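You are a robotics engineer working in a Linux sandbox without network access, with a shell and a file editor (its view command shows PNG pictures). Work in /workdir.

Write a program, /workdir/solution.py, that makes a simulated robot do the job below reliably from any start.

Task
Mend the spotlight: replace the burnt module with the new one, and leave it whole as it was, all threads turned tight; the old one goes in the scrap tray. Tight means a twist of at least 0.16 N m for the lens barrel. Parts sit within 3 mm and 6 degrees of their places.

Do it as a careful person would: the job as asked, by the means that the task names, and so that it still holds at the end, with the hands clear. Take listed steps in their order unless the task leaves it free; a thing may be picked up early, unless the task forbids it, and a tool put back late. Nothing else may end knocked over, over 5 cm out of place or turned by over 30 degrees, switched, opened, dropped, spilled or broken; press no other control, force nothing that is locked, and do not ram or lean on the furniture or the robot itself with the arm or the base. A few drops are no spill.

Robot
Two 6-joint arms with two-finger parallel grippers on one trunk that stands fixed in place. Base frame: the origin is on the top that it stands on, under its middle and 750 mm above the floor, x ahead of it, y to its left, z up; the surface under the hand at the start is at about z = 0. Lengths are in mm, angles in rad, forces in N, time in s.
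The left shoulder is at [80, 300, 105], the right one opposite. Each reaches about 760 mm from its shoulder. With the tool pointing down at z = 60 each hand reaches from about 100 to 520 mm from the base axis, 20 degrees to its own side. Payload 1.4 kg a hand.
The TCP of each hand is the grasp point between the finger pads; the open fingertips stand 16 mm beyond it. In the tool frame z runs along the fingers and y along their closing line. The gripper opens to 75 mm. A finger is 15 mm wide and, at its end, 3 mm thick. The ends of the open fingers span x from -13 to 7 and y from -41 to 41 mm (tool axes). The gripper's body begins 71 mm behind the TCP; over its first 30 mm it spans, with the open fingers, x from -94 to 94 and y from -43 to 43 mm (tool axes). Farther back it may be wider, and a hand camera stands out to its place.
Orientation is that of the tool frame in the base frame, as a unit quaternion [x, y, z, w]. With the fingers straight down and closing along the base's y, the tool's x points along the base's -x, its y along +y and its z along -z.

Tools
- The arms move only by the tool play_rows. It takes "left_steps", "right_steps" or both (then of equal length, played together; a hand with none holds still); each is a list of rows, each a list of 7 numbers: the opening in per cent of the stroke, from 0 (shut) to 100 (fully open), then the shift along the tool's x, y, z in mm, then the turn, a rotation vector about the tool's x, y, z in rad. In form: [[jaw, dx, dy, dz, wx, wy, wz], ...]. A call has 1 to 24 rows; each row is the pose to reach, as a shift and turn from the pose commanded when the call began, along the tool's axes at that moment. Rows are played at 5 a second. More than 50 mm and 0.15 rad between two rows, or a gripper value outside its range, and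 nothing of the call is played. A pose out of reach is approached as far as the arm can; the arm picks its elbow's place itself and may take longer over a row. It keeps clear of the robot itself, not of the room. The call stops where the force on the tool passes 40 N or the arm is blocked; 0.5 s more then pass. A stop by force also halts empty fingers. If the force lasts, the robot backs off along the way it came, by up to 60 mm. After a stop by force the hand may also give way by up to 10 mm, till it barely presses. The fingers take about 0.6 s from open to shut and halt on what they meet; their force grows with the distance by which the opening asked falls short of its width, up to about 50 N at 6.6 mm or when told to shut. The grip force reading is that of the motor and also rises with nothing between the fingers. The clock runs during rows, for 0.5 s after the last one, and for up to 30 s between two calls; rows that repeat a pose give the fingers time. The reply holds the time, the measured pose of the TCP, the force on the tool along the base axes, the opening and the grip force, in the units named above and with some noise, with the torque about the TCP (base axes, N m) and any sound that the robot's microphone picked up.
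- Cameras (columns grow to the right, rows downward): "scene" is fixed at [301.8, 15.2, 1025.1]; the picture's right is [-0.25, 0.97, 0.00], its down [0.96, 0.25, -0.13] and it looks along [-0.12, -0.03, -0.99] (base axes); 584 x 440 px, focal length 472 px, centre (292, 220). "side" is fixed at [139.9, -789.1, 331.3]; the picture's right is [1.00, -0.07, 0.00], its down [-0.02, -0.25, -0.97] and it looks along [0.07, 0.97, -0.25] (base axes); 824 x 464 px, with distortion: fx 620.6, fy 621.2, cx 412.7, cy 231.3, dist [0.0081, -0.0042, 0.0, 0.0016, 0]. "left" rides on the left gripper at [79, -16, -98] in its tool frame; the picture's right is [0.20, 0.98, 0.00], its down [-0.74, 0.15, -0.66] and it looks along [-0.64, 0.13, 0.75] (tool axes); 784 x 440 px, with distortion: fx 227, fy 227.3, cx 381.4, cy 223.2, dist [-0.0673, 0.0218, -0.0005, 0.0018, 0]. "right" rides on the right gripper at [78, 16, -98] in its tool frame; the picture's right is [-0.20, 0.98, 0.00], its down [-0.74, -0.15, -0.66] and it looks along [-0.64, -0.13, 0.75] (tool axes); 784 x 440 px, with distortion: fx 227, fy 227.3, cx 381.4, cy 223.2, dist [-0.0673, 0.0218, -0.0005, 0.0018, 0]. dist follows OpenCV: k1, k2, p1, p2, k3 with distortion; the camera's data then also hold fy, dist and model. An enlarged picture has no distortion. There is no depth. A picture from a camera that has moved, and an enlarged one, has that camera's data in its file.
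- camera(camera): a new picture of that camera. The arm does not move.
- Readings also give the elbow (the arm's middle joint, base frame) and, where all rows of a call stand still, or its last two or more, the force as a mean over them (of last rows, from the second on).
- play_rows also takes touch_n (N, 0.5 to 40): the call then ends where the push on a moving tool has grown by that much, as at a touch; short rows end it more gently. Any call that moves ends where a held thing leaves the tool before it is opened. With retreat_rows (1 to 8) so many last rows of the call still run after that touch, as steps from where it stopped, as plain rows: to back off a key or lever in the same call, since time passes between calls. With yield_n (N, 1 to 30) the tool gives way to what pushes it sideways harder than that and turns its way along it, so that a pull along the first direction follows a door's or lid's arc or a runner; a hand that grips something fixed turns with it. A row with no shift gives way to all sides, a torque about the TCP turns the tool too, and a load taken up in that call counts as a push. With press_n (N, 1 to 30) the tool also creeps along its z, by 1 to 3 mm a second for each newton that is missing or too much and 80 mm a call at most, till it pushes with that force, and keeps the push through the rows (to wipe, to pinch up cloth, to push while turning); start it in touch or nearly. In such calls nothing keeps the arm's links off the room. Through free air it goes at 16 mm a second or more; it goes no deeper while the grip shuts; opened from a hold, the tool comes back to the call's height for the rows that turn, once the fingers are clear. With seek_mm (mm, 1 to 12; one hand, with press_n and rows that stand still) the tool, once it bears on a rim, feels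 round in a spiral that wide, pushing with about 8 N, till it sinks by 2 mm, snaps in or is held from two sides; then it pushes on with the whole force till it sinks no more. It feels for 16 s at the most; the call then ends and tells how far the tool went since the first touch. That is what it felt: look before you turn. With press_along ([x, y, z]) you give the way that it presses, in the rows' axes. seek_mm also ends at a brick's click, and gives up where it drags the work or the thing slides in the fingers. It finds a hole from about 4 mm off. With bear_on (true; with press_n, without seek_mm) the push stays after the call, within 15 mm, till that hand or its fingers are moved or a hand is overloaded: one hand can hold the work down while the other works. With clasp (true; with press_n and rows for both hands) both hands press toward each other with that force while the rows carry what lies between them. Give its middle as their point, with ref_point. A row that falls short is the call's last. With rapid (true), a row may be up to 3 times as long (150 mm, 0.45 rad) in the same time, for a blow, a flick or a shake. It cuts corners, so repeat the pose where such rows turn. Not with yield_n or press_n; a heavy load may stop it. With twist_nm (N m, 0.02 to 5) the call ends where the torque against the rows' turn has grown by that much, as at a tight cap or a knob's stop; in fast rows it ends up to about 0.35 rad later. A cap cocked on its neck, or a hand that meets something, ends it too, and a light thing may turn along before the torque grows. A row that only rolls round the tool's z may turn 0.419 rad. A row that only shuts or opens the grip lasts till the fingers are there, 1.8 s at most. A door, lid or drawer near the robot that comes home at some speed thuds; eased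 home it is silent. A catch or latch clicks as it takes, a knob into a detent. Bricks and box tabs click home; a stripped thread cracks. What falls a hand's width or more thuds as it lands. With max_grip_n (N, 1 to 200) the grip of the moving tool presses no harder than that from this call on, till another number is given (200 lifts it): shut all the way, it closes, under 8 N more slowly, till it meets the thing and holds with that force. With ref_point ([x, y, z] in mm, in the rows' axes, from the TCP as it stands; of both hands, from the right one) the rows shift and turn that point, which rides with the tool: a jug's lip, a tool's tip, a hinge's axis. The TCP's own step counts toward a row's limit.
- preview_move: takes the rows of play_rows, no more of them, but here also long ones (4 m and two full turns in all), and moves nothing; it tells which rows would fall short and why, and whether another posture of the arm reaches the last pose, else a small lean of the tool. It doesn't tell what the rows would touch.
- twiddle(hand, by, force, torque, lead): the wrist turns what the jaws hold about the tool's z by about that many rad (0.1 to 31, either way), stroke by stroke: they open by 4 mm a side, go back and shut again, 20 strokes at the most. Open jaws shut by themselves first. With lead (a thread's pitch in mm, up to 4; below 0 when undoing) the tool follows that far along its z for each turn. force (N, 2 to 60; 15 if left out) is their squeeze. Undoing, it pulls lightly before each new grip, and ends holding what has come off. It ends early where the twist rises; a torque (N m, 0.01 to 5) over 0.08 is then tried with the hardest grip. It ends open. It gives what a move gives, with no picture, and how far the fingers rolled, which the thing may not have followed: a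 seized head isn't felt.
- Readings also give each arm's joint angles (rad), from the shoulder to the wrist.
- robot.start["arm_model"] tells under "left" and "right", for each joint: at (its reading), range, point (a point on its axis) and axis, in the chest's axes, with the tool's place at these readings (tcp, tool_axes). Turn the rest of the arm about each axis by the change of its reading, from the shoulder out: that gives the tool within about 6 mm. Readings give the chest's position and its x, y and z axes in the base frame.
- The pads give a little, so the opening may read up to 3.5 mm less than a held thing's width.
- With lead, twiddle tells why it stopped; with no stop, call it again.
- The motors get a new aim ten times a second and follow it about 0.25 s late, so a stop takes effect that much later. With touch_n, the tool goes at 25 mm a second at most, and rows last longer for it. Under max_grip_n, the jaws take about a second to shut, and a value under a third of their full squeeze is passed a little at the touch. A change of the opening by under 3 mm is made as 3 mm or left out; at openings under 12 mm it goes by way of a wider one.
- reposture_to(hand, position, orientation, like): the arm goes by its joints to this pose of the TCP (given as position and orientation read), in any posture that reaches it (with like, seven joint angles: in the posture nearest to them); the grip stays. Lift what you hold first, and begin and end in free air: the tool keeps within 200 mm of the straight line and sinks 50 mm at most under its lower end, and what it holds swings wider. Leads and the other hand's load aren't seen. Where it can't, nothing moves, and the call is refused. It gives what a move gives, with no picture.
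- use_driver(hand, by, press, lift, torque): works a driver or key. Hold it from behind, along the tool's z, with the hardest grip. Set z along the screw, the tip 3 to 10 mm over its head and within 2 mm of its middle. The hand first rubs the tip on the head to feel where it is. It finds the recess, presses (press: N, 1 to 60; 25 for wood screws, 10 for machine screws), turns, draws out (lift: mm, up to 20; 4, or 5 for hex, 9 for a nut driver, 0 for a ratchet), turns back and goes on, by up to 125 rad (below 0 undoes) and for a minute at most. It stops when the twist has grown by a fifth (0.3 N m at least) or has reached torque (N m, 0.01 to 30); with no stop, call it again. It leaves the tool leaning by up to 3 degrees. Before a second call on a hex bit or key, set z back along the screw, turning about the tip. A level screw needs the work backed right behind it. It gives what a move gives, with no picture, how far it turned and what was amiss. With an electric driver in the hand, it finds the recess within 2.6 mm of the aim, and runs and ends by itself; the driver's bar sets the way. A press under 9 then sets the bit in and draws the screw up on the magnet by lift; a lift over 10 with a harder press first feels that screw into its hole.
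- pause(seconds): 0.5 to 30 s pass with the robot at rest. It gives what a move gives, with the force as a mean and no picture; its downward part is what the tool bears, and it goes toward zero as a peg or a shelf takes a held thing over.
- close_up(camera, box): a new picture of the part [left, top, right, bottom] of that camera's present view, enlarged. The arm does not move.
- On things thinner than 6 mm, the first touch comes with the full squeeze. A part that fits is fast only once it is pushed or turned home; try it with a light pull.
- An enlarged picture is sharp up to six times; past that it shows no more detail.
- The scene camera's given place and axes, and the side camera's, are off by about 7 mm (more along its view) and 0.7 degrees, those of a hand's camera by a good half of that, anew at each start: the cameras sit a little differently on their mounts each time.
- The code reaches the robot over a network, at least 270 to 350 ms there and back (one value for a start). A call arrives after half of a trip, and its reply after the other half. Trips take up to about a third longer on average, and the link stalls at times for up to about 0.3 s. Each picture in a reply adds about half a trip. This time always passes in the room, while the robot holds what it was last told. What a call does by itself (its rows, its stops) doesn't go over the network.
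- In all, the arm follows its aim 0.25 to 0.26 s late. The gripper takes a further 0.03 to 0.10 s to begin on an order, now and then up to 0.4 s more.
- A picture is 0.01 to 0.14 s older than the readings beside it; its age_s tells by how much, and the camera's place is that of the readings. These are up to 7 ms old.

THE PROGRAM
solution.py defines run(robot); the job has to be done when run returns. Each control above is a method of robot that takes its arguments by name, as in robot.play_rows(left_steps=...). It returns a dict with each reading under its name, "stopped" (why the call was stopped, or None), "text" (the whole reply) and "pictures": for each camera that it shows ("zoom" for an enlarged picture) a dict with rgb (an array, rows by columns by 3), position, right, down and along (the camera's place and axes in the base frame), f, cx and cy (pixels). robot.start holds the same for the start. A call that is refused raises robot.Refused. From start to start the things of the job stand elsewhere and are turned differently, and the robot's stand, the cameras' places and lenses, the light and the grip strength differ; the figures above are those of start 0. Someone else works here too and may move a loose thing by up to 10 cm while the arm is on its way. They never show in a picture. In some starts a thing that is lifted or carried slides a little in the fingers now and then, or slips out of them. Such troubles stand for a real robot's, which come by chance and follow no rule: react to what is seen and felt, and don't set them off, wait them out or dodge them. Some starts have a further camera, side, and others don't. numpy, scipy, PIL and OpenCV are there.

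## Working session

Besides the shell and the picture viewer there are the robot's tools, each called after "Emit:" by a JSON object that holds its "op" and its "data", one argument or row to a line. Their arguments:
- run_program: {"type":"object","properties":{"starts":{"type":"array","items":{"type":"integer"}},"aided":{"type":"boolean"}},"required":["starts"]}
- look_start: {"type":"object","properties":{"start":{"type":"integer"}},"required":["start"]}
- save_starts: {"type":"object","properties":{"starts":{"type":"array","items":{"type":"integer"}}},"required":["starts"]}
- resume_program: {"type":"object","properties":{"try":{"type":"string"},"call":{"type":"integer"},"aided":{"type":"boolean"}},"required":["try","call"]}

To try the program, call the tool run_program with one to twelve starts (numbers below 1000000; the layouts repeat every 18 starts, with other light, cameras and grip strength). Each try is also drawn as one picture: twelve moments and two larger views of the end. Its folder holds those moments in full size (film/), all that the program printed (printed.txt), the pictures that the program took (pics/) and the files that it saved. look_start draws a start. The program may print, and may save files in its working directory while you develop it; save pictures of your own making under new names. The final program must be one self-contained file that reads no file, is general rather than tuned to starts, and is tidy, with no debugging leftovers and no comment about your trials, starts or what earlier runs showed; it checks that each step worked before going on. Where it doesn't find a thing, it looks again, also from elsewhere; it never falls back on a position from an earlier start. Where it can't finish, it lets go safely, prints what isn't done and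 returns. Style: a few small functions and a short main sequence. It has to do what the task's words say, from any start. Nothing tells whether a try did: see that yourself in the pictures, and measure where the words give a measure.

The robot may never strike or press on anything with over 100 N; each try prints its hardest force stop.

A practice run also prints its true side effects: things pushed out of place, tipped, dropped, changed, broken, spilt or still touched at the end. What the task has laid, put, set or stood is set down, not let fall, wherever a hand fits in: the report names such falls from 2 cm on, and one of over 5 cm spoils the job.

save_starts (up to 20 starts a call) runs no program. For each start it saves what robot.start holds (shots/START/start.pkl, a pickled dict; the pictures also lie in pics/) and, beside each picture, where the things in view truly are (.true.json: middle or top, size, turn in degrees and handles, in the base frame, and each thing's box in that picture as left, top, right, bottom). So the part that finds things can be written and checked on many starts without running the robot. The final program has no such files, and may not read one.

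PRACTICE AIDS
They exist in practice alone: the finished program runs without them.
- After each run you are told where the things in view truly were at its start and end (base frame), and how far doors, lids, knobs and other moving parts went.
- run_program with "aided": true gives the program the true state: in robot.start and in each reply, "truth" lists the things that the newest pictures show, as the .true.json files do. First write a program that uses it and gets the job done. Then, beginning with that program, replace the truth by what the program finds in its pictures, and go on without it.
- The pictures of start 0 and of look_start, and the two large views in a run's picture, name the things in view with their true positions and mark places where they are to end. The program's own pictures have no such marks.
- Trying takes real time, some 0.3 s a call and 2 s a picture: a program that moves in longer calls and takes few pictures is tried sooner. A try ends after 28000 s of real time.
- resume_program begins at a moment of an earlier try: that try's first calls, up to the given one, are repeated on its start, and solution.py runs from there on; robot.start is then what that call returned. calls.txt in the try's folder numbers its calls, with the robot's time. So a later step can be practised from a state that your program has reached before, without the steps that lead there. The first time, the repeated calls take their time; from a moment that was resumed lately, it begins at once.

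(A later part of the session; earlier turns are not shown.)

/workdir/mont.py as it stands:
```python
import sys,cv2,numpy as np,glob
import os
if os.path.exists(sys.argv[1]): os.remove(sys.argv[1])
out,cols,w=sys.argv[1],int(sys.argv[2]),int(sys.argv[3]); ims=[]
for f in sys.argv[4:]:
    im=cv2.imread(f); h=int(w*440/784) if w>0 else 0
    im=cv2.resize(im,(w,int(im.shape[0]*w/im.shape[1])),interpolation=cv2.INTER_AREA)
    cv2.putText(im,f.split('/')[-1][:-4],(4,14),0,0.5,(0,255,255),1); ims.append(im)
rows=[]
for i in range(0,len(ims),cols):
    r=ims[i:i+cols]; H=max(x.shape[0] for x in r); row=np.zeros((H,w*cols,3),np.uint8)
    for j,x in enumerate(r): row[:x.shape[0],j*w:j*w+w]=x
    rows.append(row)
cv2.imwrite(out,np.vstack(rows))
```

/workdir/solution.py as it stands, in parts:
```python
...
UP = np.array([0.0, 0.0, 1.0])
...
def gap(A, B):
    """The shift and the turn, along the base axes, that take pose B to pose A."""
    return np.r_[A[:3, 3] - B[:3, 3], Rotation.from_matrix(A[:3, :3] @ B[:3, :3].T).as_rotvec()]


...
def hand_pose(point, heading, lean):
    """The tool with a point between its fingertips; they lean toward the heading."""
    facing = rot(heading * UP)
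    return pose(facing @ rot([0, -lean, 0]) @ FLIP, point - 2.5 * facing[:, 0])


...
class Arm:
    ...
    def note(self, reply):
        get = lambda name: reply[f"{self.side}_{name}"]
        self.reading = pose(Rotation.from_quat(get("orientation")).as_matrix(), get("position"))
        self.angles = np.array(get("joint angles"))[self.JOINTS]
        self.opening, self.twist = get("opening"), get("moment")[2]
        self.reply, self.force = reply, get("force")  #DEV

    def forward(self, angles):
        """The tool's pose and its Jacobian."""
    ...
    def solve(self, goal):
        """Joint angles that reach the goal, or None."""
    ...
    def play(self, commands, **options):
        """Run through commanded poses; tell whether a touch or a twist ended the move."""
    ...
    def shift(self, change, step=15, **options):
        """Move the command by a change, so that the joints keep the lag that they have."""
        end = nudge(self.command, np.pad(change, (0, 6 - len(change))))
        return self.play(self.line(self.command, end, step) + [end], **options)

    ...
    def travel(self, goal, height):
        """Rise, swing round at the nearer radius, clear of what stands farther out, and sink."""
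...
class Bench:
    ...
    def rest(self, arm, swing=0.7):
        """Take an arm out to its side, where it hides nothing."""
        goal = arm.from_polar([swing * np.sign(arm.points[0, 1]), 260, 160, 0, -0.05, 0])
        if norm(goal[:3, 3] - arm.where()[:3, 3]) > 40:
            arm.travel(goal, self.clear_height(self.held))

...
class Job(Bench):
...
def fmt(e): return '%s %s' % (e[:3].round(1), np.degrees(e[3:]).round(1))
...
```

```bash
cd /workdir && ls old/v1; grep -n "def reach_for" -A32 old/v1/e_job.py; grep -n "def shift" -A40 old/v1/c_arm.py | head -90; python3 mont.py v/a.png 2 900 runs/019_start42/survey024.jpg runs/019_start42/survey033.jpg runs/019_start42/p034.jpg runs/019_start42/p035.jpg
```

```text
a_geom.py
b_edges.py
c_arm.py
d_bench.py
e_job.py
z_dev.py
186:    def reach_for(self, part, lean, heading):
187-        """Bring the open fingers round a part, looking at it on the way."""
188-        arm = self.arm
189-        goal = lambda rise: hand_pose(part.pose[:3, 3] + (part.grip_z + rise) * UP, heading, lean)
190-        clear = part.height - part.grip_z + FINGER_REACH
191-        arm.open(2 * part.radius + 22)
192-        arm.travel(goal(clear + 18), self.top() + FINGER_REACH + 15)
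193-        if part in self.stack:
194-            self.fix(span=0.25)
195-            self.observe(part)
196-        else:
197-            self.observe(part, 0.2)
198-        for rise in (clear + 4, 2):
199-            arm.shift(gap(goal(rise), arm.where()), 15)
200-            self.observe(part)
201-        arm.shift(gap(goal(0), arm.where()))
202-
203-    def grip(self, part):
204-        arm = self.arm
205-        arm.shut(part.grip_n)
206-        if abs(arm.opening + 1 - 2 * part.radius) > 3.5:
207-            raise Trouble(f"the fingers did not close on the {part.name}")
208-
209-    def lift(self, part):
210-        """Raise the gripped part straight up and see that it came along."""
211-        arm, height = self.arm, self.carry_height(part)
212-        self.observe(part)
213-        (self.stack if part in self.stack else self.loose).remove(part)
214-        self.held, self.grasp = part, inv(arm.where()) @ part.pose
215-        arm.go(at_height(arm.where(), height if part.pose[2, 3] > 50 else part.grip_z + 25), 8)
216-        self.observe(part)
217-
218-    def take(self, part, target=None, keyed=False):
120:    def shift(self, change, step=35, **options):
121-        """Move the command by a change, so that the joints keep the lag that they have."""
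122-        end = nudge(self.command, change)
123-        return self.play(self.line(self.command, end, step) + [end], **options)
124-
125-    def travel(self, goal, height):
126-        """Rise, swing round at the nearer radius, clear of what stands farther out, and sink."""
127-        a, b = self.polar(self.where()), self.polar(goal)
128-        stops = np.array([a, a, b, b])
129-        stops[:, 2] = np.maximum(height, stops[:, 2] * [1, 0, 0, 1])
130-        stops[1:3, 1] = np.clip(stops[1:3, 1], 230, max(230, min(a[1], b[1])))
131-        if norm(goal[:2, 3] - self.where()[:2, 3]) < 60:
132-            stops = stops[[0, 3]]
133-        commands = [self.command]
134-        for stop in [self.aim(self.from_polar(values)) for values in stops]:
135-            while self.margin(stop) < 0.03 and stop[2, 3] > height - 50:
136-                stop[2, 3] -= 5
137-            commands += self.line(commands[-1], stop)
138-        commands += self.line(commands[-1], self.aim(goal))
139-        if self.play(commands[1:] + commands[-1:]):
140-            raise Trouble(f"the {self.side} arm was stopped on its way")
141-
142-    def open(self, width=75):
143-        self.jaw = min(100.0, width / 0.75)
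144-        self.play([self.command] * 2)
145-
146-    def shut(self, force):
147-        self.jaw = 0.0
148-        self.play([self.command] * 2, max_grip_n=force)
149-
150-    def picture(self, points, border=10):
151-        """An enlarged picture of the given points."""
152-        seen = apply(inv(self.where() @ self.mount), points)
153-        pixels = seen[:, :2] / np.maximum(seen[:, 2:], 20) * self.lens["f"]
154-        pixels += [self.lens["cx"], self.lens["cy"]]
155-        size = np.array(self.lens["rgb"].shape[1::-1])
156-        low = np.clip(pixels.min(0) - border, 0, size - 40)
157-        box = np.r_[low, np.clip(pixels.max(0) + border, low + 40, size)].astype(int).tolist()
158-        reply = self.robot.close_up(camera=self.side, box=box)
159-        shot = Shot(reply["pictures"]["zoom"])
160-        dev_shot(self, shot, reply)  #DEV
```

View /workdir/v/a.png

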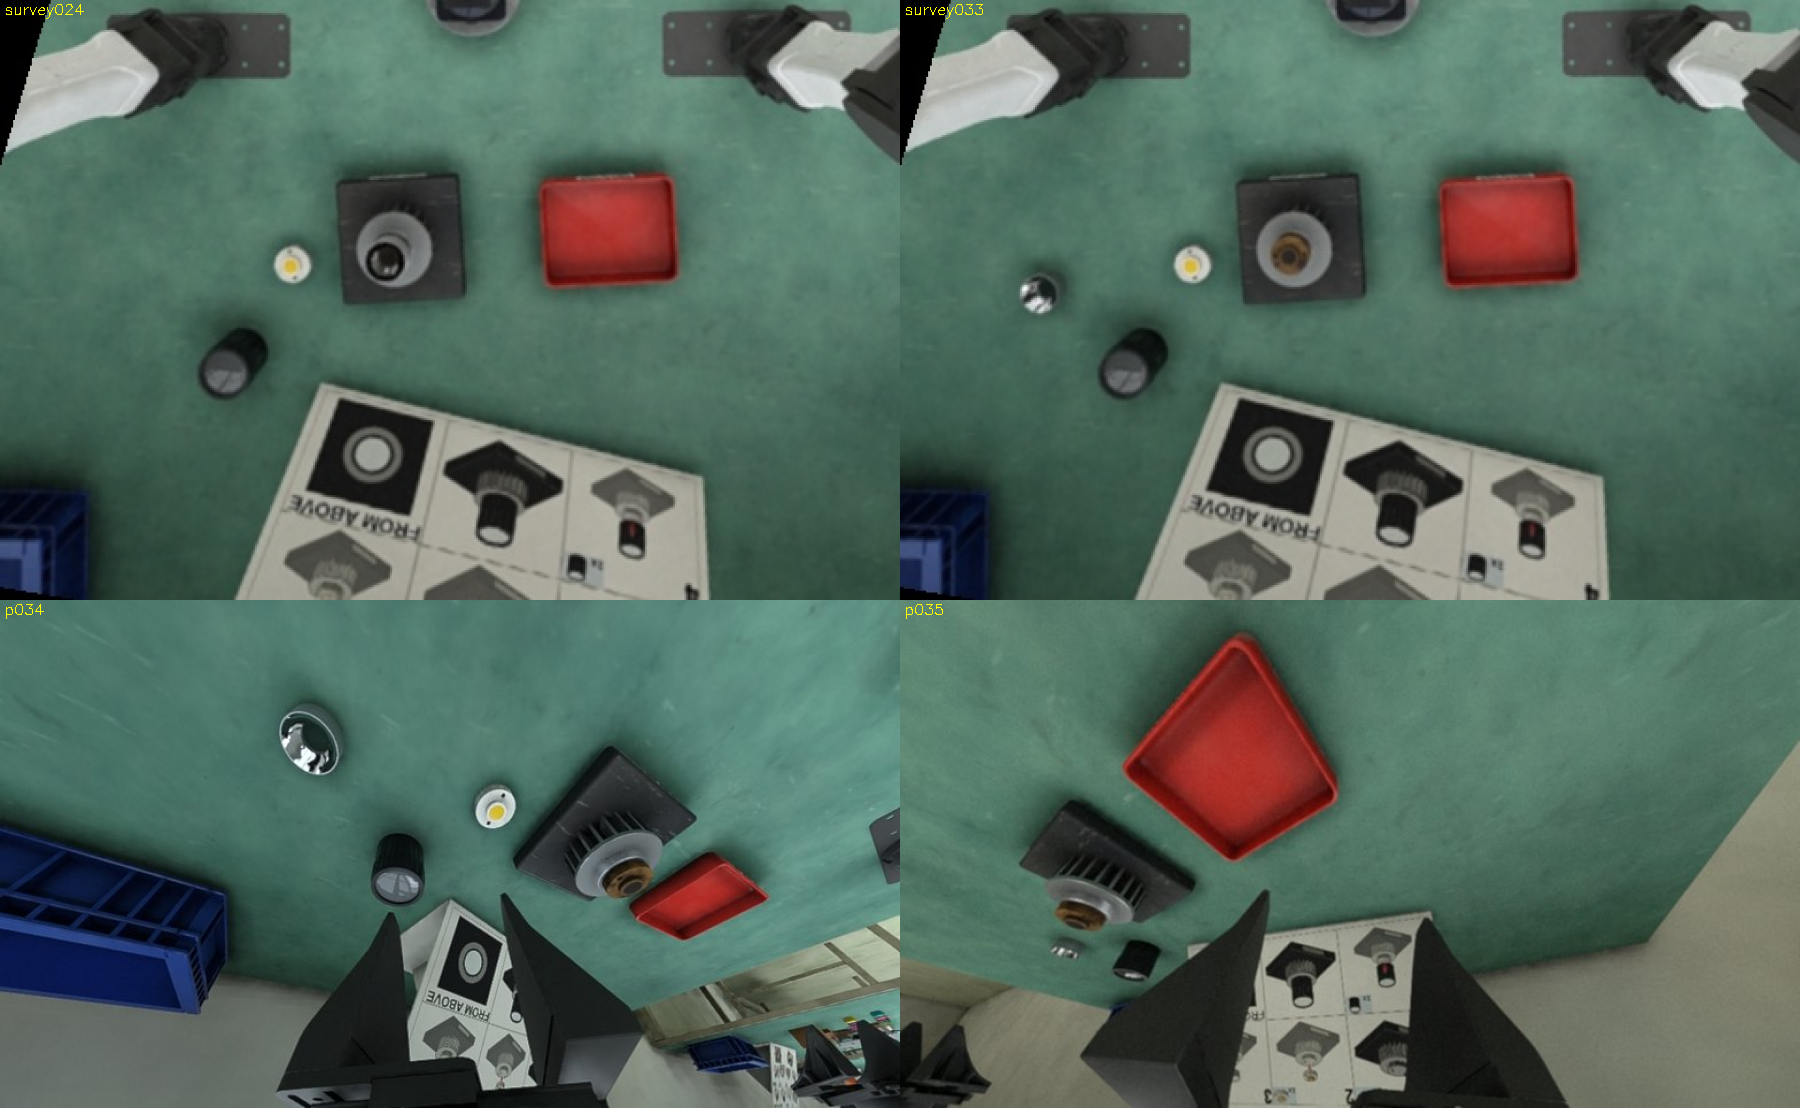

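```bash
cd /workdir && head -c 1500 runs/019_start2/calls.txt; echo; for s in 0 1 4 27; do echo == $s; grep -E "TROUBLE|STEP|miss" runs/019_start$s/printed.txt | cut -c1-100; done
```

```text
1 3.6 s play_rows
2 7.3 s play_rows
3 7.7 s close_up
4 9.9 s play_rows
5 10.3 s close_up
6 16.3 s play_rows
7 16.7 s close_up
8 20.3 s play_rows
9 20.7 s close_up
10 22.2 s play_rows
11 27.4 s play_rows
12 27.7 s close_up
13 28.4 s close_up
14 30.1 s play_rows
15 30.6 s close_up
16 32.5 s play_rows
17 32.8 s close_up
18 34.3 s play_rows
19 36.7 s play_rows
20 41.0 s play_rows
21 41.3 s close_up
22 43.1 s play_rows
23 47.7 s play_rows
24 50.1 s play_rows
25 54.5 s play_rows
26 54.9 s close_up
27 56.6 s play_rows
28 60.9 s play_rows
29 63.4 s play_rows
30 67.7 s play_rows
31 68.1 s close_up
32 69.8 s play_rows
33 74.1 s play_rows
34 76.6 s play_rows
35 81.0 s play_rows
36 81.3 s close_up
37 83.1 s play_rows
38 87.6 s play_rows
39 90.1 s play_rows
40 94.4 s play_rows
41 94.8 s close_up
42 96.5 s play_rows
43 100.8 s play_rows
44 103.3 s play_rows
45 107.6 s play_rows
46 108.0 s close_up
47 109.7 s play_rows
48 114.1 s play_rows
49 116.6 s play_rows
50 120.9 s play_rows
51 121.3 s close_up
52 123.0 s play_rows
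53 127.3 s play_rows
54 129.6 s play_rows
55 133.9 s play_rows
56 134.2 s close_up
57 135.9 s play_rows
58 140.2 s play_rows
59 142.7 s play_rows
60 147.0 s play_rows
61 147.4 s close_up
62 148.9 s play_rows
63 149.2 s close_up
64 150.8 s play_rows
65 152.3 s play_rows
66 156.6 s play_rows
67 159.0 s play_rows
68 163.4 s play_rows
69 163.8 s close_up
70 165.3 s play_rows
71 165.7 s close_up
72 168.1 s play_rows
73 168.5 s close_up
74 174.9 s play_rows
75 175.3 s close_up
76
== 0
[0 0s] STEP take_off lens barrel
[22 174s]    miss [ 0.7  0.7 -3.1] [-0.3  0.2 -0.3]
[24 183s] STEP take_off reflector cup
[31 214s]    miss [-2.3 -0.4 -1.7] [ 0.4 -0.2  0.4]
[33 224s] STEP scrap burnt module
[37 249s] TROUBLE the fingers did not close on the burnt module
[45 291s]    miss [-1.7  0.1 -3.9] [ 0.3  0.3 -0.6]
[47 300s] STEP put_on new module
[58 360s]    miss [16.  -5.6 -9.4] [-1.9  0.1  2.2]
[59 365s]    miss [-2.  -2.9 -2.9] [-0.9  1.   0.2]
[60 369s]    miss [ 0.1 -0.2 -1.5] [-0.  -0.3 -0.1]
[62 375s] STEP put_on reflector cup
[69 408s]    miss [ 2.6 -1.1 -0.4] [-1.  -0.2 -0.1]
[70 411s]    miss [ 2.2  3.1 -0.7] [0.1 0.1 0.4]
[71 413s]    miss [-0.3 -0.2  1.3] [-0.1 -0.3  0. ]
[73 420s] STEP screw_on lens barrel
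[74 434s] TROUBLE the lens barrel is not where it should be
[81 470s]    miss [  1.5 -12.4   1.5] [-3.2  0.1  0.2]
[82 473s]    miss [4.8 1.6 2.2] [-0.3 -0.2  0.9]
[83 476s]    miss [ 0.6  0.6 -0.1] [-0.   0.2  0. ]
[84 478s]    miss [ 1.1  0.2 -0.5] [ 0.1 -0.2  0.1]
[85 481s]    miss [-0.8 -0.2  0.7] [-0.1  0.3  0. ]
[86 483s]    miss [-0.   0.5 -1.4] [ 0.   0.1 -0.1]
[104 665s] STEP scrap burnt module
== 1
[0 0s] STEP take_off lens barrel
[21 168s]    miss [ 1.2 -0.1 -2.1] [ 0.  -0.  -0.5]
[23 177s] STEP take_off reflector cup
[30 204s]    miss [-2.5 -1.  -1.8] [ 0.2  0.1 -0. ]
[32 213s] STEP scrap burnt module
[40 245s]    miss [-3.   2.1 -0. ] [ 0.3 -0.   0.7]
[42 254s] STEP put_on new module
[52 301s]    miss [ 1.4  4.3 -8.2] [ 0.9 -0.5  0.3]
[53 305s]    miss [ 1.9 -3.9 -2.8] [-0.7 -0.1 -0.8]
[54 308s]    miss [-0.4  0.4  0.2] [0.2 0.1 0.2]
[56 315s] STEP put_on reflector cup
[63 348s]    miss [-0.7  1.  -9.4] [-1.   0.9  0.7]
[64 350s]    miss [1.5 0.3 2. ] [ 0.3  0.3 -0.3]
[65 353s]    miss [ 0.   0.1 -1. ] [-0.2 -0.3 -0.1]
[67 359s] STEP screw_on lens barrel
[74 388s]    miss [-1.5  2.2 -5.2] [ 0.6 -0.1  0.6]
[75 391s]    miss [ 3.1 -0.9  0.7] [ 0.9  0.  -0.6]
[76 393s]    miss [-0.8  0.6  0.4] [-0.1  0.1  0.3]
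[77 396s]    miss [ 0.7 -0.2 -0.3] [-0.1  0.1 -1.7]
[78 399s]    miss [-0.4 -0.5  0.3] [-0.1 -0.2 -0. ]
[79 402s]    miss [-0.   0.3  0.3] [-0.1  0.2  0.2]
[97 579s] STEP scrap burnt module
== 4
[0 0s] STEP take_off lens barrel
[21 167s]    miss [ 0.9  0.5 -1.9] [ 0.  -0.1 -0.2]
[23 176s] STEP take_off reflector cup
[30 202s]    miss [-4.4  1.6 -4.3] [0.3 0.4 0.7]
[32 211s] STEP scrap burnt module
[40 245s]    miss [ 4.5  0.7 -5.2] [-0.3 -0.4  0. ]
[42 253s]    miss [ 3.3 -2.6 12.8] [-0.8 -0.   0.1]
[43 257s]    miss [  0.6  -2.5 -11. ] [-0.7  0.3  0.1]
[44 259s]    miss [ 0.6  0.4 -1.3] [-0.1 -0.1 -0.1]
[46 268s] STEP put_on new module
[56 314s]    miss [ 1.1 -1.  -7.9] [ 0.1 -0.3 -0.6]
[57 317s]    miss [0.4 2.  1.2] [0.9 0.  0.6]
[58 320s]    miss [-0.7 -0.5 -3.4] [-0.5  0.8 -0.2]
[59 323s]    miss [-0.4  0.5  3.3] [ 0.5 -0.6  0.2]
[60 326s]    miss [ 0.6 -0.8 -3.5] [-0.6  0.6 -0.1]
[61 328s]    miss [0.4 0.9 3.9] [ 0.9 -0.8  0. ]
[63 337s] STEP put_on reflector cup
[70 367s]    miss [-0.9 -0.3 -5.6] [ 0.1 -0.2  0.4]
[71 370s]    miss [ 0.9 -0.3 -0.1] [ 0.5 -0.   0.4]
[72 373s]    miss [-0.1  1.  -0.7] [ 0.  -0.  -0.3]
[73 375s]    miss [-0.2  0.7  0.6] [-0.2  0.1  0.5]
[74 378s]    miss [-0.4 -1.7 -1.3] [-0.1 -0.  -0.1]
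[75 380s]    miss [1.4 1.  1. ] [ 0.3 -0.1 -0.3]
[77 389s] STEP screw_on lens barrel
[84 414s]    miss [ 1.4  1.1 -4.7] [ 0.1 -1.1 -0.2]
[85 417s]    miss [ 0.6 -0.4  0.1] [0.2 0.2 0.3]
[86 420s]    miss [-0.7  1.  -0.4] [ 0.1 -0.   0. ]
[87 422s]    miss [ 0.3 -0.3  1. ] [-0.1  0.1 -0. ]
[105 600s] STEP scrap burnt module
== 27
[0 0s] STEP take_off lens barrel
[21 162s]    miss [ 3.1 -1.6 -1.9] [-0.1 -0.5  0.1]
[23 171s] STEP take_off reflector cup
[30 202s]    miss [-4.1 -0.6 -4.3] [0.  0.2 0.1]
[32 210s] STEP scrap burnt module
[40 243s]    miss [4.8 0.8 4.3] [ 0.4 -0.6  0.1]
[42 251s] STEP put_on new module
[52 293s]    miss [ 0.   1.3 -6.5] [ 0.4 -0.8  0. ]
[53 296s]    miss [ 1.7 -0.8 -3.3] [-0.1  0.8  0.1]
[54 299s]    miss [-1.   0.3 -0.4] [-0.4  0.  -0.1]
[55 302s]    miss [ 0.4  0.4 -0.3] [0.4 0.2 0.1]
[57 308s] STEP put_on reflector cup
[64 337s]    miss [-0.9  1.2 -6.5] [ 0.1 -0.7  0.6]
[65 340s]    miss [ 2.2 -1.2  0.3] [ 0.1 -0.  -0.4]
[66 343s]    miss [-0.3  0.4 -0.5] [0.  0.  0.1]
[68 349s] STEP screw_on lens barrel
[75 380s]    miss [ 1.   1.7 -4.2] [ 0.3 -1.  -0.3]
[76 383s]    miss [ 2.2 -0.6  0. ] [0.5 0.1 0.5]
[77 385s]    miss [-1.3  0.3 -0.1] [-0.2  0.6 -0. ]
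[78 388s]    miss [ 0.2  0.2 -0. ] [ 0.4  0.  -0. ]
[96 563s] STEP scrap burnt module
```

```bash
cd /workdir && cat > x3.py <<'E'

def run(robot):
    job=Job(robot); arm=job.arms[1]; global dev_play
    dev_play=lambda *a:None
    def show(tag):
        J=arm.forward(arm.angles)[1]; lag=gap(arm.command,arm.reading)
        print('%-10s t %6.1f cmdz %6.1f z %6.1f'%(tag,arm.reply['clock'],arm.command[2,3],arm.reading[2,3]),'lag',fmt(lag),'q',(1000*np.linalg.solve(J,lag)).round(),'F',arm.force,'ang',arm.angles*1000)
    def wait(n,s=0.5):
        for _ in range(n): arm.note(robot.pause(seconds=s)); show('pause')
    def still(n):
        for _ in range(n): arm.play([arm.command]*2); show('still')
    P=hand_pose(np.array([358,-54,230.]),np.radians(-50),np.radians(20))
    for rep in range(2):
        arm.travel(P,230); show('travel'); wait(6)
        arm.shift(-17*UP); show('down17'); wait(10)
        arm.shift(-17*UP); show('down17'); still(6)
        arm.shift(-17*UP); show('down17')
        for _ in range(6): arm.shift(-0.2*UP); show('down.2')
        for _ in range(6): arm.shift(0.2*UP); show('up.2')
        for _ in range(5): arm.shift(2*UP); show('up2')
        for _ in range(8): arm.shift(-2*UP); show('down2')
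        arm.shift(40*UP); show('up40'); wait(6)
        arm.shift(-20*UP,1); show('slow20'); wait(6)
        arm.shift(-20*UP,3); show('slow3'); wait(6)
        wait(6,3)
        job.rest(arm)
E
cp solution.py /tmp/sol_dev.py; cat x3.py >> solution.py
```

```text
(no output)
```

Emit:
{"op": "run_program", "data": {
  "starts": [2],
  "aided": true
}}

```text
start 2: the program crashed; ended at 1 s after 1 calls; force stops 0; side effects: none; picture: runs/020_start2/film.png
truly, at the start (base frame, mm): spotlight body middle [363.0, -54.0, 41.0], turned -63.0 degrees; new module middle [355.0, -259.0, 9.0], turned -86.0 degrees; reflector cup middle [363.0, -54.0, 96.0], turned -63.0 degrees; lens barrel middle [363.0, -54.0, 91.0], turned -63.0 degrees; burnt module middle [363.0, -54.0, 83.0], turned -63.0 degrees; scrap top [305.0, 140.0, 4.0], turned -87.0 degrees; scrap tray middle [305.0, 140.0, 14.0], turned -87.0 degrees; leaflet middle [612.0, -120.0, 133.0], turned -93.0 degrees; blue tote middle [675.0, -550.0, 50.0], turned -91.0 degrees
truly, at the end (base frame, mm): spotlight body middle [363.0, -54.0, 41.0], turned -63.0 degrees; new module middle [355.0, -259.0, 9.0], turned -86.0 degrees; reflector cup middle [363.0, -54.0, 96.0], turned -63.0 degrees; lens barrel middle [363.0, -54.0, 91.0], turned -63.0 degrees; burnt module middle [363.0, -54.0, 83.0], turned -63.0 degrees; scrap top [305.0, 140.0, 4.0], turned -87.0 degrees; scrap tray middle [305.0, 140.0, 14.0], turned -87.0 degrees; leaflet middle [612.0, -120.0, 133.0], turned -93.0 degrees; blue tote middle [675.0, -550.0, 50.0], turned -91.0 degrees
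Traceback (most recent call last):
  File "solution.py", line 1122, in run
    arm.travel(P,230); show('travel'); wait(6)
    ~~~~~~~~~~^^^^^^^
  File "solution.py", line 457, in travel
    self.play(commands[1:] + commands[-1:])
    ~~~~~~~~~^^^^^^^^^^^^^^^^^^^^^^^^^^^^^^
  File "solution.py", line 421, in play
    raise Trouble(f"the {self.side} arm did not get where it was sent")
<run_path>.Trouble: the left arm did not get where it was sent
```

```bash
cd /workdir && d=$(ls -d runs/*_start2 | tail -1); cut -c1-150 $d/printed.txt | sed 's/  */ /g' | head -150
```

```text
Traceback (most recent call last):
 File "solution.py", line 1122, in run
 arm.travel(P,230); show('travel'); wait(6)
 ~~~~~~~~~~^^^^^^^
 File "solution.py", line 457, in travel
 self.play(commands[1:] + commands[-1:])
 ~~~~~~~~~^^^^^^^^^^^^^^^^^^^^^^^^^^^^^^
 File "solution.py", line 421, in play
 raise Trouble(f"the {self.side} arm did not get where it was sent")
<run_path>.Trouble: the left arm did not get where it was sent
```

```bash
cd /workdir && sed -i 's/\[358,-54,230.\]/[240,-140,150.]/; s/arm.travel(P,230)/arm.travel(P,160)/; s/    P=hand_pose/    job.rest(job.arms[0])\n    P=hand_pose/' x3.py && cp /tmp/sol_dev.py solution.py && cat x3.py >> solution.py
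```

```text
(no output)
```

Emit:
{"op": "run_program", "data": {
  "starts": [2],
  "aided": true
}}

```text
start 2: the program ran to its end; ended at 284 s after 162 calls; force stops 0; side effects: none; picture: runs/021_start2/film.png
truly, at the start (base frame, mm): spotlight body middle [363.0, -54.0, 41.0], turned -63.0 degrees; new module middle [355.0, -259.0, 9.0], turned -86.0 degrees; reflector cup middle [363.0, -54.0, 96.0], turned -63.0 degrees; lens barrel middle [363.0, -54.0, 91.0], turned -63.0 degrees; burnt module middle [363.0, -54.0, 83.0], turned -63.0 degrees; scrap top [305.0, 140.0, 4.0], turned -87.0 degrees; scrap tray middle [305.0, 140.0, 14.0], turned -87.0 degrees; leaflet middle [612.0, -120.0, 133.0], turned -93.0 degrees; blue tote middle [675.0, -550.0, 50.0], turned -91.0 degrees
truly, at the end (base frame, mm): spotlight body middle [363.0, -54.0, 41.0], turned -63.0 degrees; new module middle [355.0, -259.0, 9.0], turned -86.0 degrees; reflector cup middle [363.0, -54.0, 96.0], turned -63.0 degrees; lens barrel middle [363.0, -54.0, 91.0], turned -63.0 degrees; burnt module middle [363.0, -54.0, 83.0], turned -63.0 degrees; scrap top [305.0, 140.0, 4.0], turned -87.0 degrees; scrap tray middle [305.0, 140.0, 14.0], turned -87.0 degrees; blue tote middle [675.0, -550.0, 50.0], turned -91.0 degrees
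] F [-0.1, -2.0, 0.6] ang [1194.  686.  962. 1175. 1679.  309.]
pause      t  241.3 cmdz  113.0 z  108.8 lag [ 0.7 -1.2  4.2] [-0.6 -0.3 -0.2] q [-0. -6. -5. -2. -1. -4.] F [0.7, -0.8, 0.1] ang [1194.  686.  962. 1175. 1679.  309.]
slow3      t  243.8 cmdz   93.0 z   87.3 lag [ 0.8 -0.2  5.7] [-1.  -0.4 -0.3] q [ -1. -19.  11. -11.  -2.  -7.] F [0.5, -1.7, 0.2] ang [1196.  682. 1051. 1093. 1681.  309.]
pause      t  245.2 cmdz   93.0 z   87.4 lag [ 0.8 -0.3  5.6] [-1.  -0.4 -0.3] q [ -1. -18.  11. -11.  -2.  -6.] F [1.1, -1.3, 1.5] ang [1196.  682. 1052. 1093. 1681.  309.]
pause      t  246.5 cmdz   93.0 z   87.4 lag [ 0.8 -0.3  5.6] [-1.  -0.4 -0.3] q [ -1. -18.  11. -11.  -2.  -6.] F [-0.1, -1.5, 0.2] ang [1196.  682. 1052. 1093. 1681.  309.]
pause      t  247.9 cmdz   93.0 z   87.4 lag [ 0.8 -0.3  5.6] [-1.  -0.4 -0.3] q [ -1. -18.  11. -11.  -2.  -6.] F [0.9, -1.6, 0.1] ang [1196.  682. 1052. 1093. 1681.  309.]
pause      t  249.3 cmdz   93.0 z   87.5 lag [ 0.8 -0.3  5.5] [-1.  -0.4 -0.3] q [ -1. -18.  11. -12.  -2.  -6.] F [0.3, -0.3, 0.4] ang [1196.  682. 1052. 1093. 1681.  309.]
pause      t  250.7 cmdz   93.0 z   87.5 lag [ 0.8 -0.4  5.5] [-0.8 -0.3 -0.3] q [ -1. -14.   4.  -6.  -1.  -6.] F [0.9, -0.8, -0.4] ang [1196.  682. 1052. 1093. 1681.  309.]
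pause      t  252.1 cmdz   93.0 z   87.5 lag [ 0.8 -0.4  5.5] [-0.8 -0.3 -0.3] q [ -1. -14.   4.  -6.  -1.  -6.] F [0.4, -0.7, 0.1] ang [1196.  681. 1052. 1093. 1681.  309.]
pause      t  256.0 cmdz   93.0 z   87.6 lag [ 0.8 -0.4  5.4] [-0.8 -0.3 -0.3] q [ -1. -14.   5.  -6.  -1.  -6.] F [-0.1, -1.7, -0.3] ang [1196.  681. 1052. 1093. 1681.  309.]
pause      t  259.9 cmdz   93.0 z   87.7 lag [ 0.8 -0.5  5.3] [-0.8 -0.3 -0.3] q [ -1. -14.   4.  -6.  -1.  -6.] F [0.1, -1.0, 0.9] ang [1196.  681. 1054. 1093. 1681.  309.]
pause      t  263.8 cmdz   93.0 z   87.8 lag [ 0.8 -0.5  5.2] [-0.8 -0.3 -0.3] q [ -1. -14.   5.  -7.  -1.  -6.] F [-0.1, -1.3, -0.3] ang [1196.  681. 1054. 1093. 1681.  309.]
pause      t  267.7 cmdz   93.0 z   88.1 lag [ 0.8 -0.5  4.9] [-0.8 -0.3 -0.3] q [ -1. -14.   6.  -8.  -1.  -6.] F [0.3, -0.3, 0.0] ang [1196.  679. 1054. 1093. 1681.  309.]
pause      t  271.5 cmdz   93.0 z   88.2 lag [ 0.8 -0.5  4.8] [-0.8 -0.3 -0.3] q [ -1. -14.   6.  -8.  -1.  -6.] F [0.5, -1.0, 0.1] ang [1196.  679. 1054. 1093. 1681.  309.]
pause      t  275.4 cmdz   93.0 z   88.3 lag [ 0.7 -0.5  4.7] [-0.9 -0.4 -0.3] q [ -0. -16.  10. -12.   0.  -6.] F [0.6, -0.8, 0.1] ang [1196.  679. 1054. 1093. 1681.  309.]
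```

```bash
cd /workdir && d=$(ls -d runs/*_start2 | tail -1); sed 's/  */ /g; s/ F .* ang/ ang/' $d/printed.txt | cut -c1-170 | head -90
```

```text
travel t 9.3 cmdz 150.0 z 157.2 lag [ 4.8 -0.7 -7.2] [ 1.1 -0.2 -0.1] q [ -6. 27. -20. 7. 6. -10.] ang [1201. 717. 712. 1363. 1674. 312.]
pause t 10.7 cmdz 150.0 z 157.1 lag [ 4.7 -0.8 -7.1] [ 1.1 -0.2 -0.1] q [ -6. 28. -21. 8. 6. -10.] ang [1201. 717. 712. 1363. 1674. 312.]
pause t 12.1 cmdz 150.0 z 157.0 lag [ 4.6 -0.8 -7. ] [ 1.1 -0.2 -0.1] q [ -5. 28. -22. 9. 6. -9.] ang [1201. 717. 712. 1363. 1674. 312.]
pause t 13.4 cmdz 150.0 z 156.9 lag [ 4.5 -0.8 -6.9] [ 1.1 -0.2 -0.1] q [ -5. 28. -23. 9. 6. -9.] ang [1199. 717. 712. 1363. 1674. 312.]
pause t 14.9 cmdz 150.0 z 156.8 lag [ 4.4 -0.9 -6.8] [ 1.1 -0.2 -0.1] q [ -5. 29. -24. 11. 7. -9.] ang [1199. 719. 714. 1363. 1674. 312.]
pause t 16.3 cmdz 150.0 z 156.7 lag [ 4.3 -0.9 -6.7] [ 1.1 -0.2 -0.1] q [ -5. 29. -25. 11. 7. -9.] ang [1199. 719. 714. 1363. 1674. 312.]
pause t 17.7 cmdz 150.0 z 156.4 lag [ 4.5 -1. -6.4] [ 1.1 -0.2 -0.1] q [ -5. 31. -30. 14. 6. -9.] ang [1199. 719. 714. 1363. 1674. 312.]
down17 t 19.2 cmdz 133.0 z 128.6 lag [3. 0.5 4.4] [-0.5 -0.6 -0.1] q [-4. -7. -4. -1. 5. -7.] ang [1199. 714. 834. 1274. 1674. 311.]
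pause t 20.6 cmdz 133.0 z 128.7 lag [3. 0.4 4.3] [-0.5 -0.6 -0.1] q [-4. -7. -4. -1. 5. -7.] ang [1197. 714. 834. 1274. 1674. 311.]
pause t 21.9 cmdz 133.0 z 128.7 lag [2.9 0.4 4.3] [-0.5 -0.6 -0.1] q [-4. -7. -4. -1. 5. -7.] ang [1197. 714. 834. 1274. 1674. 311.]
pause t 23.3 cmdz 133.0 z 128.7 lag [2.8 0.3 4.3] [-0.5 -0.6 -0.1] q [-3. -7. -5. -1. 5. -6.] ang [1197. 712. 834. 1274. 1674. 311.]
pause t 24.7 cmdz 133.0 z 128.8 lag [2.7 0.2 4.2] [-0.5 -0.6 -0.1] q [-3. -6. -4. -1. 5. -6.] ang [1197. 712. 834. 1274. 1674. 311.]
pause t 26.1 cmdz 133.0 z 128.8 lag [2.7 0.2 4.2] [-0.5 -0.6 -0.1] q [-3. -6. -4. -1. 5. -6.] ang [1197. 712. 834. 1274. 1674. 311.]
pause t 27.5 cmdz 133.0 z 128.8 lag [2.6 0.1 4.2] [-0.5 -0.6 -0.1] q [-3. -6. -5. -1. 6. -6.] ang [1197. 712. 834. 1274. 1674. 311.]
pause t 28.8 cmdz 133.0 z 128.8 lag [2.6 0.1 4.2] [-0.5 -0.6 -0.1] q [-3. -6. -5. -1. 6. -6.] ang [1197. 712. 836. 1274. 1674. 311.]
pause t 30.2 cmdz 133.0 z 128.9 lag [2.5 0.1 4.1] [-0.4 -0.6 -0.2] q [-2. -6. -4. -1. 5. -7.] ang [1197. 712. 836. 1274. 1674. 311.]
pause t 31.6 cmdz 133.0 z 128.9 lag [2.3 0.1 4.1] [-0.4 -0.6 -0.2] q [-2. -7. -4. -2. 5. -7.] ang [1197. 712. 836. 1272. 1674. 309.]
pause t 33.0 cmdz 133.0 z 128.9 lag [2.3 0.1 4.1] [-0.4 -0.6 -0.2] q [-2. -7. -4. -2. 5. -7.] ang [1197. 712. 836. 1272. 1674. 309.]
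down17 t 34.5 cmdz 116.0 z 109.4 lag [ 2.6 -0.1 6.6] [-0.6 -0.7 -0.1] q [ -3. -8. -11. 4. 5. -6.] ang [1197. 688. 955. 1182. 1674. 311.]
still t 35.8 cmdz 116.0 z 109.4 lag [ 2.6 -0.1 6.6] [-0.6 -0.7 -0.1] q [ -3. -8. -11. 4. 5. -6.] ang [1197. 688. 955. 1182. 1674. 311.]
still t 37.0 cmdz 116.0 z 109.5 lag [ 2.5 -0.2 6.5] [-0.6 -0.7 -0.1] q [ -2. -8. -11. 4. 6. -6.] ang [1197. 688. 956. 1182. 1674. 311.]
still t 38.3 cmdz 116.0 z 109.5 lag [ 2.5 -0.3 6.5] [-0.6 -0.7 -0.1] q [ -2. -7. -12. 4. 6. -6.] ang [1197. 688. 956. 1180. 1674. 311.]
still t 39.6 cmdz 116.0 z 109.5 lag [ 2.5 -0.3 6.5] [-0.6 -0.7 -0.2] q [ -2. -7. -12. 5. 5. -7.] ang [1197. 688. 956. 1180. 1674. 311.]
still t 40.9 cmdz 116.0 z 109.6 lag [ 2.4 -0.4 6.4] [-0.6 -0.7 -0.2] q [ -2. -7. -12. 4. 5. -7.] ang [1197. 688. 956. 1180. 1674. 311.]
still t 42.2 cmdz 116.0 z 109.6 lag [ 2.4 -0.4 6.4] [-0.6 -0.7 -0.2] q [ -2. -7. -12. 4. 5. -7.] ang [1197. 686. 956. 1180. 1674. 309.]
down17 t 43.7 cmdz 99.0 z 93.5 lag [2. 0.7 5.5] [-0.5 -0.5 -0.2] q [ -3. -11. -1. 1. 2. -7.] ang [1197. 679. 1035. 1108. 1674. 309.]
down.2 t 45.0 cmdz 98.8 z 93.5 lag [1.9 0.7 5.3] [-0.5 -0.5 -0.2] q [ -3. -12. 0. -0. 2. -7.] ang [1197. 679. 1035. 1108. 1674. 309.]
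down.2 t 46.3 cmdz 98.6 z 93.5 lag [1.9 0.6 5.1] [-0.5 -0.5 -0.2] q [ -3. -11. 0. -1. 2. -7.] ang [1197. 679. 1035. 1108. 1674. 309.]
down.2 t 47.6 cmdz 98.4 z 93.6 lag [1.8 0.5 4.8] [-0.5 -0.5 -0.2] q [ -2. -11. 1. -2. 2. -7.] ang [1197. 677. 1035. 1108. 1674. 309.]
down.2 t 48.9 cmdz 98.2 z 93.4 lag [1.6 0.7 4.8] [-0.4 -0.6 -0.2] q [ -1. -13. 4. -3. 6. -6.] ang [1196. 677. 1037. 1105. 1674. 309.]
down.2 t 50.2 cmdz 98.0 z 93.2 lag [1.7 0.7 4.8] [-0.5 -0.5 -0.2] q [ -2. -12. 3. -2. 3. -7.] ang [1197. 677. 1037. 1105. 1674. 309.]
down.2 t 51.5 cmdz 97.8 z 93.2 lag [1.6 0.6 4.6] [-0.5 -0.5 -0.2] q [ -2. -12. 4. -3. 3. -7.] ang [1196. 677. 1037. 1105. 1674. 309.]
up.2 t 52.8 cmdz 98.0 z 92.4 lag [2.1 0.2 5.6] [-0.6 -0.6 -0.1] q [ -2. -11. -2. -0. 4. -5.] ang [1197. 677. 1042. 1103. 1676. 309.]
up.2 t 54.1 cmdz 98.2 z 92.4 lag [2. 0.2 5.8] [-0.6 -0.6 -0.1] q [ -2. -11. -3. 1. 4. -5.] ang [1197. 677. 1042. 1103. 1676. 309.]
up.2 t 55.4 cmdz 98.4 z 92.5 lag [1.9 0.2 5.9] [-0.6 -0.6 -0.1] q [ -2. -11. -3. 1. 4. -5.] ang [1197. 677. 1042. 1103. 1676. 309.]
up.2 t 56.8 cmdz 98.6 z 92.5 lag [1.9 0.2 6.1] [-0.5 -0.5 -0.1] q [-2. -9. -7. 5. 3. -5.] ang [1197. 677. 1042. 1103. 1676. 309.]
up.2 t 58.1 cmdz 98.8 z 92.6 lag [1.9 0.2 6.2] [-0.5 -0.5 -0.1] q [-2. -9. -8. 5. 3. -5.] ang [1197. 677. 1042. 1103. 1676. 309.]
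up.2 t 59.4 cmdz 99.0 z 92.7 lag [1.8 0.2 6.3] [-0.5 -0.5 -0.1] q [-2. -9. -8. 6. 3. -5.] ang [1197. 677. 1042. 1103. 1676. 309.]
up2 t 60.7 cmdz 101.0 z 92.6 lag [ 2.1 -0.6 8.4] [-0.6 -0.7 -0.1] q [ -1. -7. -19. 12. 6. -5.] ang [1196. 677. 1040. 1107. 1676. 309.]
up2 t 62.0 cmdz 103.0 z 95.6 lag [2.1 0.3 7.4] [-0.5 -0.5 -0.1] q [ -3. -8. -14. 10. 3. -6.] ang [1197. 677. 1028. 1115. 1676. 309.]
up2 t 63.3 cmdz 105.0 z 96.8 lag [1.8 0.1 8.2] [-0.5 -0.5 -0.2] q [ -2. -7. -19. 15. 3. -7.] ang [1196. 677. 1025. 1119. 1676. 309.]
up2 t 64.6 cmdz 107.0 z 99.7 lag [1.4 0.4 7.3] [-0.2 -0.5 -0.2] q [ -1. -4. -21. 18. 4. -6.] ang [1196. 677. 1012. 1127. 1676. 309.]
up2 t 65.9 cmdz 109.0 z 104.3 lag [1.8 0.8 4.7] [-0.1 -0.4 -0.1] q [ -2. -2. -14. 12. 4. -6.] ang [1196. 677. 995. 1141. 1676. 309.]
down2 t 67.2 cmdz 107.0 z 104.3 lag [1.8 0.8 2.7] [-0.1 -0.4 -0.1] q [-2. -4. -3. 3. 4. -6.] ang [1196. 677. 995. 1141. 1676. 309.]
down2 t 68.5 cmdz 105.0 z 103.0 lag [1.7 1. 2. ] [ 0.1 -0.3 -0.1] q [-2. -2. -4. 5. 4. -5.] ang [1196. 677. 1000. 1134. 1676. 309.]
down2 t 69.8 cmdz 103.0 z 100.1 lag [1.5 0.4 2.9] [-0.2 -0.5 -0.2] q [-1. -7. 1. -1. 4. -6.] ang [1196. 677. 1011. 1127. 1676. 309.]
down2 t 71.1 cmdz 101.0 z 100.3 lag [1.3 0.9 0.7] [-0.2 -0.4 -0.2] q [ -2. -9. 13. -10. 3. -6.] ang [1196. 675. 1012. 1126. 1676. 309.]
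down2 t 72.4 cmdz 99.0 z 96.7 lag [1.8 0.1 2.3] [-0.3 -0.6 -0.2] q [-1. -7. 4. -6. 6. -6.] ang [1196. 675. 1026. 1115. 1676. 309.]
down2 t 73.7 cmdz 97.0 z 94.4 lag [2. 0. 2.6] [-0.4 -0.5 -0.1] q [-2. -8. 4. -7. 4. -5.] ang [1196. 675. 1037. 1108. 1676. 309.]
down2 t 74.9 cmdz 95.0 z 91.3 lag [ 2.2 -0.2 3.7] [-0.6 -0.6 -0.1] q [ -2. -10. 3. -7. 4. -5.] ang [1197. 675. 1049. 1098. 1676. 309.]
down2 t 76.2 cmdz 93.0 z 90.9 lag [1.8 1. 2.1] [-0.2 -0.4 -0. ] q [-2. -9. 8. -6. 4. -4.] ang [1197. 675. 1051. 1091. 1676. 309.]
up40 t 77.9 cmdz 133.0 z 137.7 lag [ 1.8 0.3 -4.7] [ 0.9 0.1 -0. ] q [ -2. 17. -12. 9. 4. -4.] ang [1197. 688. 845. 1262. 1676. 307.]
pause t 79.3 cmdz 133.0 z 137.7 lag [ 1.8 0.3 -4.7] [ 0.9 0.1 -0. ] q [ -2. 17. -12. 9. 4. -4.] ang [1197. 688. 845. 1262. 1676. 307.]
pause t 80.7 cmdz 133.0 z 137.6 lag [ 1.8 0.4 -4.6] [ 0.9 0.1 -0. ] q [ -2. 17. -12. 9. 4. -4.] ang [1197. 688. 845. 1262. 1676. 307.]
pause t 82.1 cmdz 133.0 z 137.6 lag [ 1.8 0.4 -4.6] [ 0.9 0.1 -0. ] q [ -2. 17. -12. 9. 4. -4.] ang [1197. 688. 845. 1262. 1676. 307.]
pause t 83.6 cmdz 133.0 z 137.6 lag [ 1.8 0.4 -4.6] [ 0.9 0.1 -0. ] q [ -2. 17. -12. 9. 4. -4.] ang [1197. 688. 845. 1262. 1676. 307.]
pause t 84.9 cmdz 133.0 z 137.6 lag [ 1.8 0.4 -4.6] [ 0.9 0.1 -0. ] q [ -2. 17. -12. 9. 4. -4.] ang [1197. 689. 845. 1262. 1676. 307.]
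pause t 86.3 cmdz 133.0 z 137.6 lag [ 1.8 0.5 -4.6] [ 0.9 0.1 -0. ] q [ -2. 16. -11. 9. 4. -4.] ang [1197. 689. 845. 1262. 1676. 307.]
slow20 t 91.6 cmdz 113.0 z 111.6 lag [1.2 0.1 1.4] [-0.2 -0.5 -0.2] q [-0. -7. 7. -7. 5. -5.] ang [1196. 686. 951. 1180. 1676. 309.]
pause t 93.0 cmdz 113.0 z 111.6 lag [1.1 0. 1.4] [-0.3 -0.4 -0.2] q [ -1. -8. 10. -10. 3. -5.] ang [1196. 686. 951. 1180. 1676. 307.]
pause t 94.3 cmdz 113.0 z 111.5 lag [ 1.1 -0.1 1.5] [-0.3 -0.4 -0.2] q [-1. -8. 8. -9. 3. -5.] ang [1196. 686. 951. 1180. 1676. 307.]
pause t 95.8 cmdz 113.0 z 111.5 lag [ 1.1 -0.1 1.5] [-0.3 -0.4 -0.2] q [-1. -8. 8. -9. 3. -5.] ang [1196. 686. 951. 1180. 1676. 307.]
pause t 97.2 cmdz 113.0 z 111.5 lag [ 1.1 -0.2 1.5] [-0.3 -0.4 -0.2] q [-0. -7. 7. -9. 3. -5.] ang [1196. 686. 951. 1180. 1676. 307.]
pause t 98.5 cmdz 113.0 z 111.5 lag [ 1.1 -0.2 1.5] [-0.3 -0.4 -0.2] q [-0. -7. 7. -9. 3. -5.] ang [1196. 686. 951. 1180. 1676. 307.]
pause t 100.0 cmdz 113.0 z 111.4 lag [ 1.1 -0.3 1.6] [-0.3 -0.4 -0.2] q [-0. -7. 6. -8. 3. -5.] ang [1196. 686. 953. 1180. 1676. 307.]
slow3 t 102.4 cmdz 93.0 z 86.7 lag [ 1.7 -0.4 6.3] [-0.7 -0.6 -0.1] q [ -1. -12. -2. -1. 4. -4.] ang [1196. 677. 1063. 1086. 1676. 309.]
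pause t 103.8 cmdz 93.0 z 86.7 lag [ 1.6 -0.4 6.3] [-0.7 -0.6 -0.1] q [ -1. -13. -2. -1. 5. -4.] ang [1196. 677. 1063. 1086. 1676. 309.]
pause t 105.2 cmdz 93.0 z 86.7 lag [ 1.6 -0.5 6.3] [-0.7 -0.6 -0.1] q [ -1. -12. -3. -1. 5. -4.] ang [1196. 677. 1063. 1086. 1676. 309.]
pause t 106.5 cmdz 93.0 z 86.7 lag [ 1.6 -0.5 6.3] [-0.7 -0.6 -0.1] q [ -1. -12. -3. -1. 5. -4.] ang [1196. 677. 1063. 1086. 1676. 309.]
pause t 107.9 cmdz 93.0 z 86.7 lag [ 1.6 -0.6 6.3] [-0.7 -0.6 -0.1] q [ -1. -12. -4. -1. 5. -4.] ang [1196. 677. 1063. 1086. 1676. 309.]
pause t 109.3 cmdz 93.0 z 86.8 lag [ 1.6 -0.6 6.2] [-0.7 -0.6 -0.1] q [ -1. -12. -3. -1. 5. -4.] ang [1196. 677. 1063. 1086. 1676. 309.]
pause t 110.7 cmdz 93.0 z 86.8 lag [ 1.6 -0.6 6.2] [-0.7 -0.6 -0.1] q [ -1. -12. -3. -1. 5. -4.] ang [1196. 677. 1065. 1086. 1676. 309.]
pause t 114.5 cmdz 93.0 z 86.9 lag [ 1.6 -0.7 6.1] [-0.7 -0.6 -0.1] q [ -1. -11. -4. -1. 5. -4.] ang [1196. 675. 1065. 1086. 1676. 309.]
pause t 118.4 cmdz 93.0 z 87.0 lag [ 1.6 -0.8 6. ] [-0.7 -0.6 -0.1] q [ -1. -11. -4. -1. 5. -4.] ang [1196. 675. 1065. 1086. 1676. 309.]
pause t 122.3 cmdz 93.0 z 87.0 lag [ 1.6 -0.9 6. ] [-0.7 -0.5 -0.1] q [-1. -8. -8. 2. 3. -4.] ang [1196. 675. 1065. 1086. 1676. 309.]
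pause t 126.2 cmdz 93.0 z 87.0 lag [ 1.6 -0.9 6. ] [-0.7 -0.5 -0.1] q [-1. -8. -8. 2. 3. -4.] ang [1196. 674. 1066. 1086. 1676. 309.]
pause t 130.0 cmdz 93.0 z 87.1 lag [ 1.6 -0.9 5.9] [-0.7 -0.5 -0.1] q [-1. -8. -7. 1. 3. -4.] ang [1196. 674. 1066. 1086. 1676. 309.]
pause t 133.9 cmdz 93.0 z 87.2 lag [ 1.5 -1. 5.8] [-0.8 -0.5 -0.1] q [ -1. -10. -4. -1. 2. -4.] ang [1196. 674. 1066. 1086. 1676. 309.]
travel t 150.6 cmdz 150.0 z 155.8 lag [ 1.1 1.2 -5.8] [ 0.6 0.2 -0.3] q [ -3. -4. 31. -17. -2. -8.] ang [1197. 749. 663. 1388. 1679. 311.]
pause t 152.0 cmdz 150.0 z 155.7 lag [ 1.1 1.1 -5.7] [ 0.6 0.2 -0.3] q [ -3. -3. 28. -15. -2. -8.] ang [1197. 749. 663. 1388. 1679. 311.]
pause t 153.4 cmdz 150.0 z 155.6 lag [ 1. 1.1 -5.6] [ 0.6 0.2 -0.3] q [ -3. -3. 28. -15. -2. -8.] ang [1196. 749. 663. 1388. 1679. 311.]
pause t 154.8 cmdz 150.0 z 155.5 lag [ 1. 1. -5.5] [ 0.6 0.2 -0.3] q [ -3. -2. 25. -14. -2. -8.] ang [1196. 749. 663. 1388. 1679. 311.]
pause t 156.2 cmdz 150.0 z 155.4 lag [ 0.9 1. -5.4] [ 0.6 0.2 -0.3] q [ -2. -2. 25. -13. -2. -8.] ang [1196. 749. 663. 1388. 1679. 311.]
pause t 157.6 cmdz 150.0 z 155.3 lag [ 0.9 1. -5.3] [ 0.6 0.2 -0.3] q [ -2. -2. 24. -12. -2. -8.] ang [1196. 749. 663. 1388. 1679. 311.]
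pause t 158.9 cmdz 150.0 z 155.3 lag [ 0.8 0.9 -5.3] [ 0.6 0.2 -0.3] q [ -2. -1. 23. -12. -1. -8.] ang [1196. 749. 663. 1388. 1679. 311.]
down17 t 160.4 cmdz 133.0 z 123.9 lag [0.9 1.2 9.1] [-1.2 -0.7 -0.3] q [ -2. -30. 17. -12. 1. -8.] ang [1197. 735. 815. 1283. 1679. 311.]
pause t 161.8 cmdz 133.0 z 123.9 lag [0.9 1.1 9.1] [-1.2 -0.7 -0.3] q [ -2. -29. 16. -12. 1. -7.] ang [1197. 735. 815. 1283. 1679. 311.]
pause t 163.2 cmdz 133.0 z 124.0 lag [0.9 1.1 9. ] [-1.2 -0.7 -0.3] q [ -2. -29. 17. -12. 1. -7.] ang [1197. 735. 815. 1283. 1679. 311.]
pause t 164.7 cmdz 133.0 z 124.0 lag [0.8 1. 9. ] [-1.2 -0.7 -0.3] q [ -1. -29. 16. -12. 1. -7.] ang [1196. 735. 815. 1283. 1679. 311.]
pause t 166.1 cmdz 133.0 z 124.1 lag [0.8 1. 8.9] [-1.2 -0.7 -0.3] q [ -1. -29. 17. -13. 1. -7.] ang [1196. 735. 817. 1283. 1679. 311.]
```

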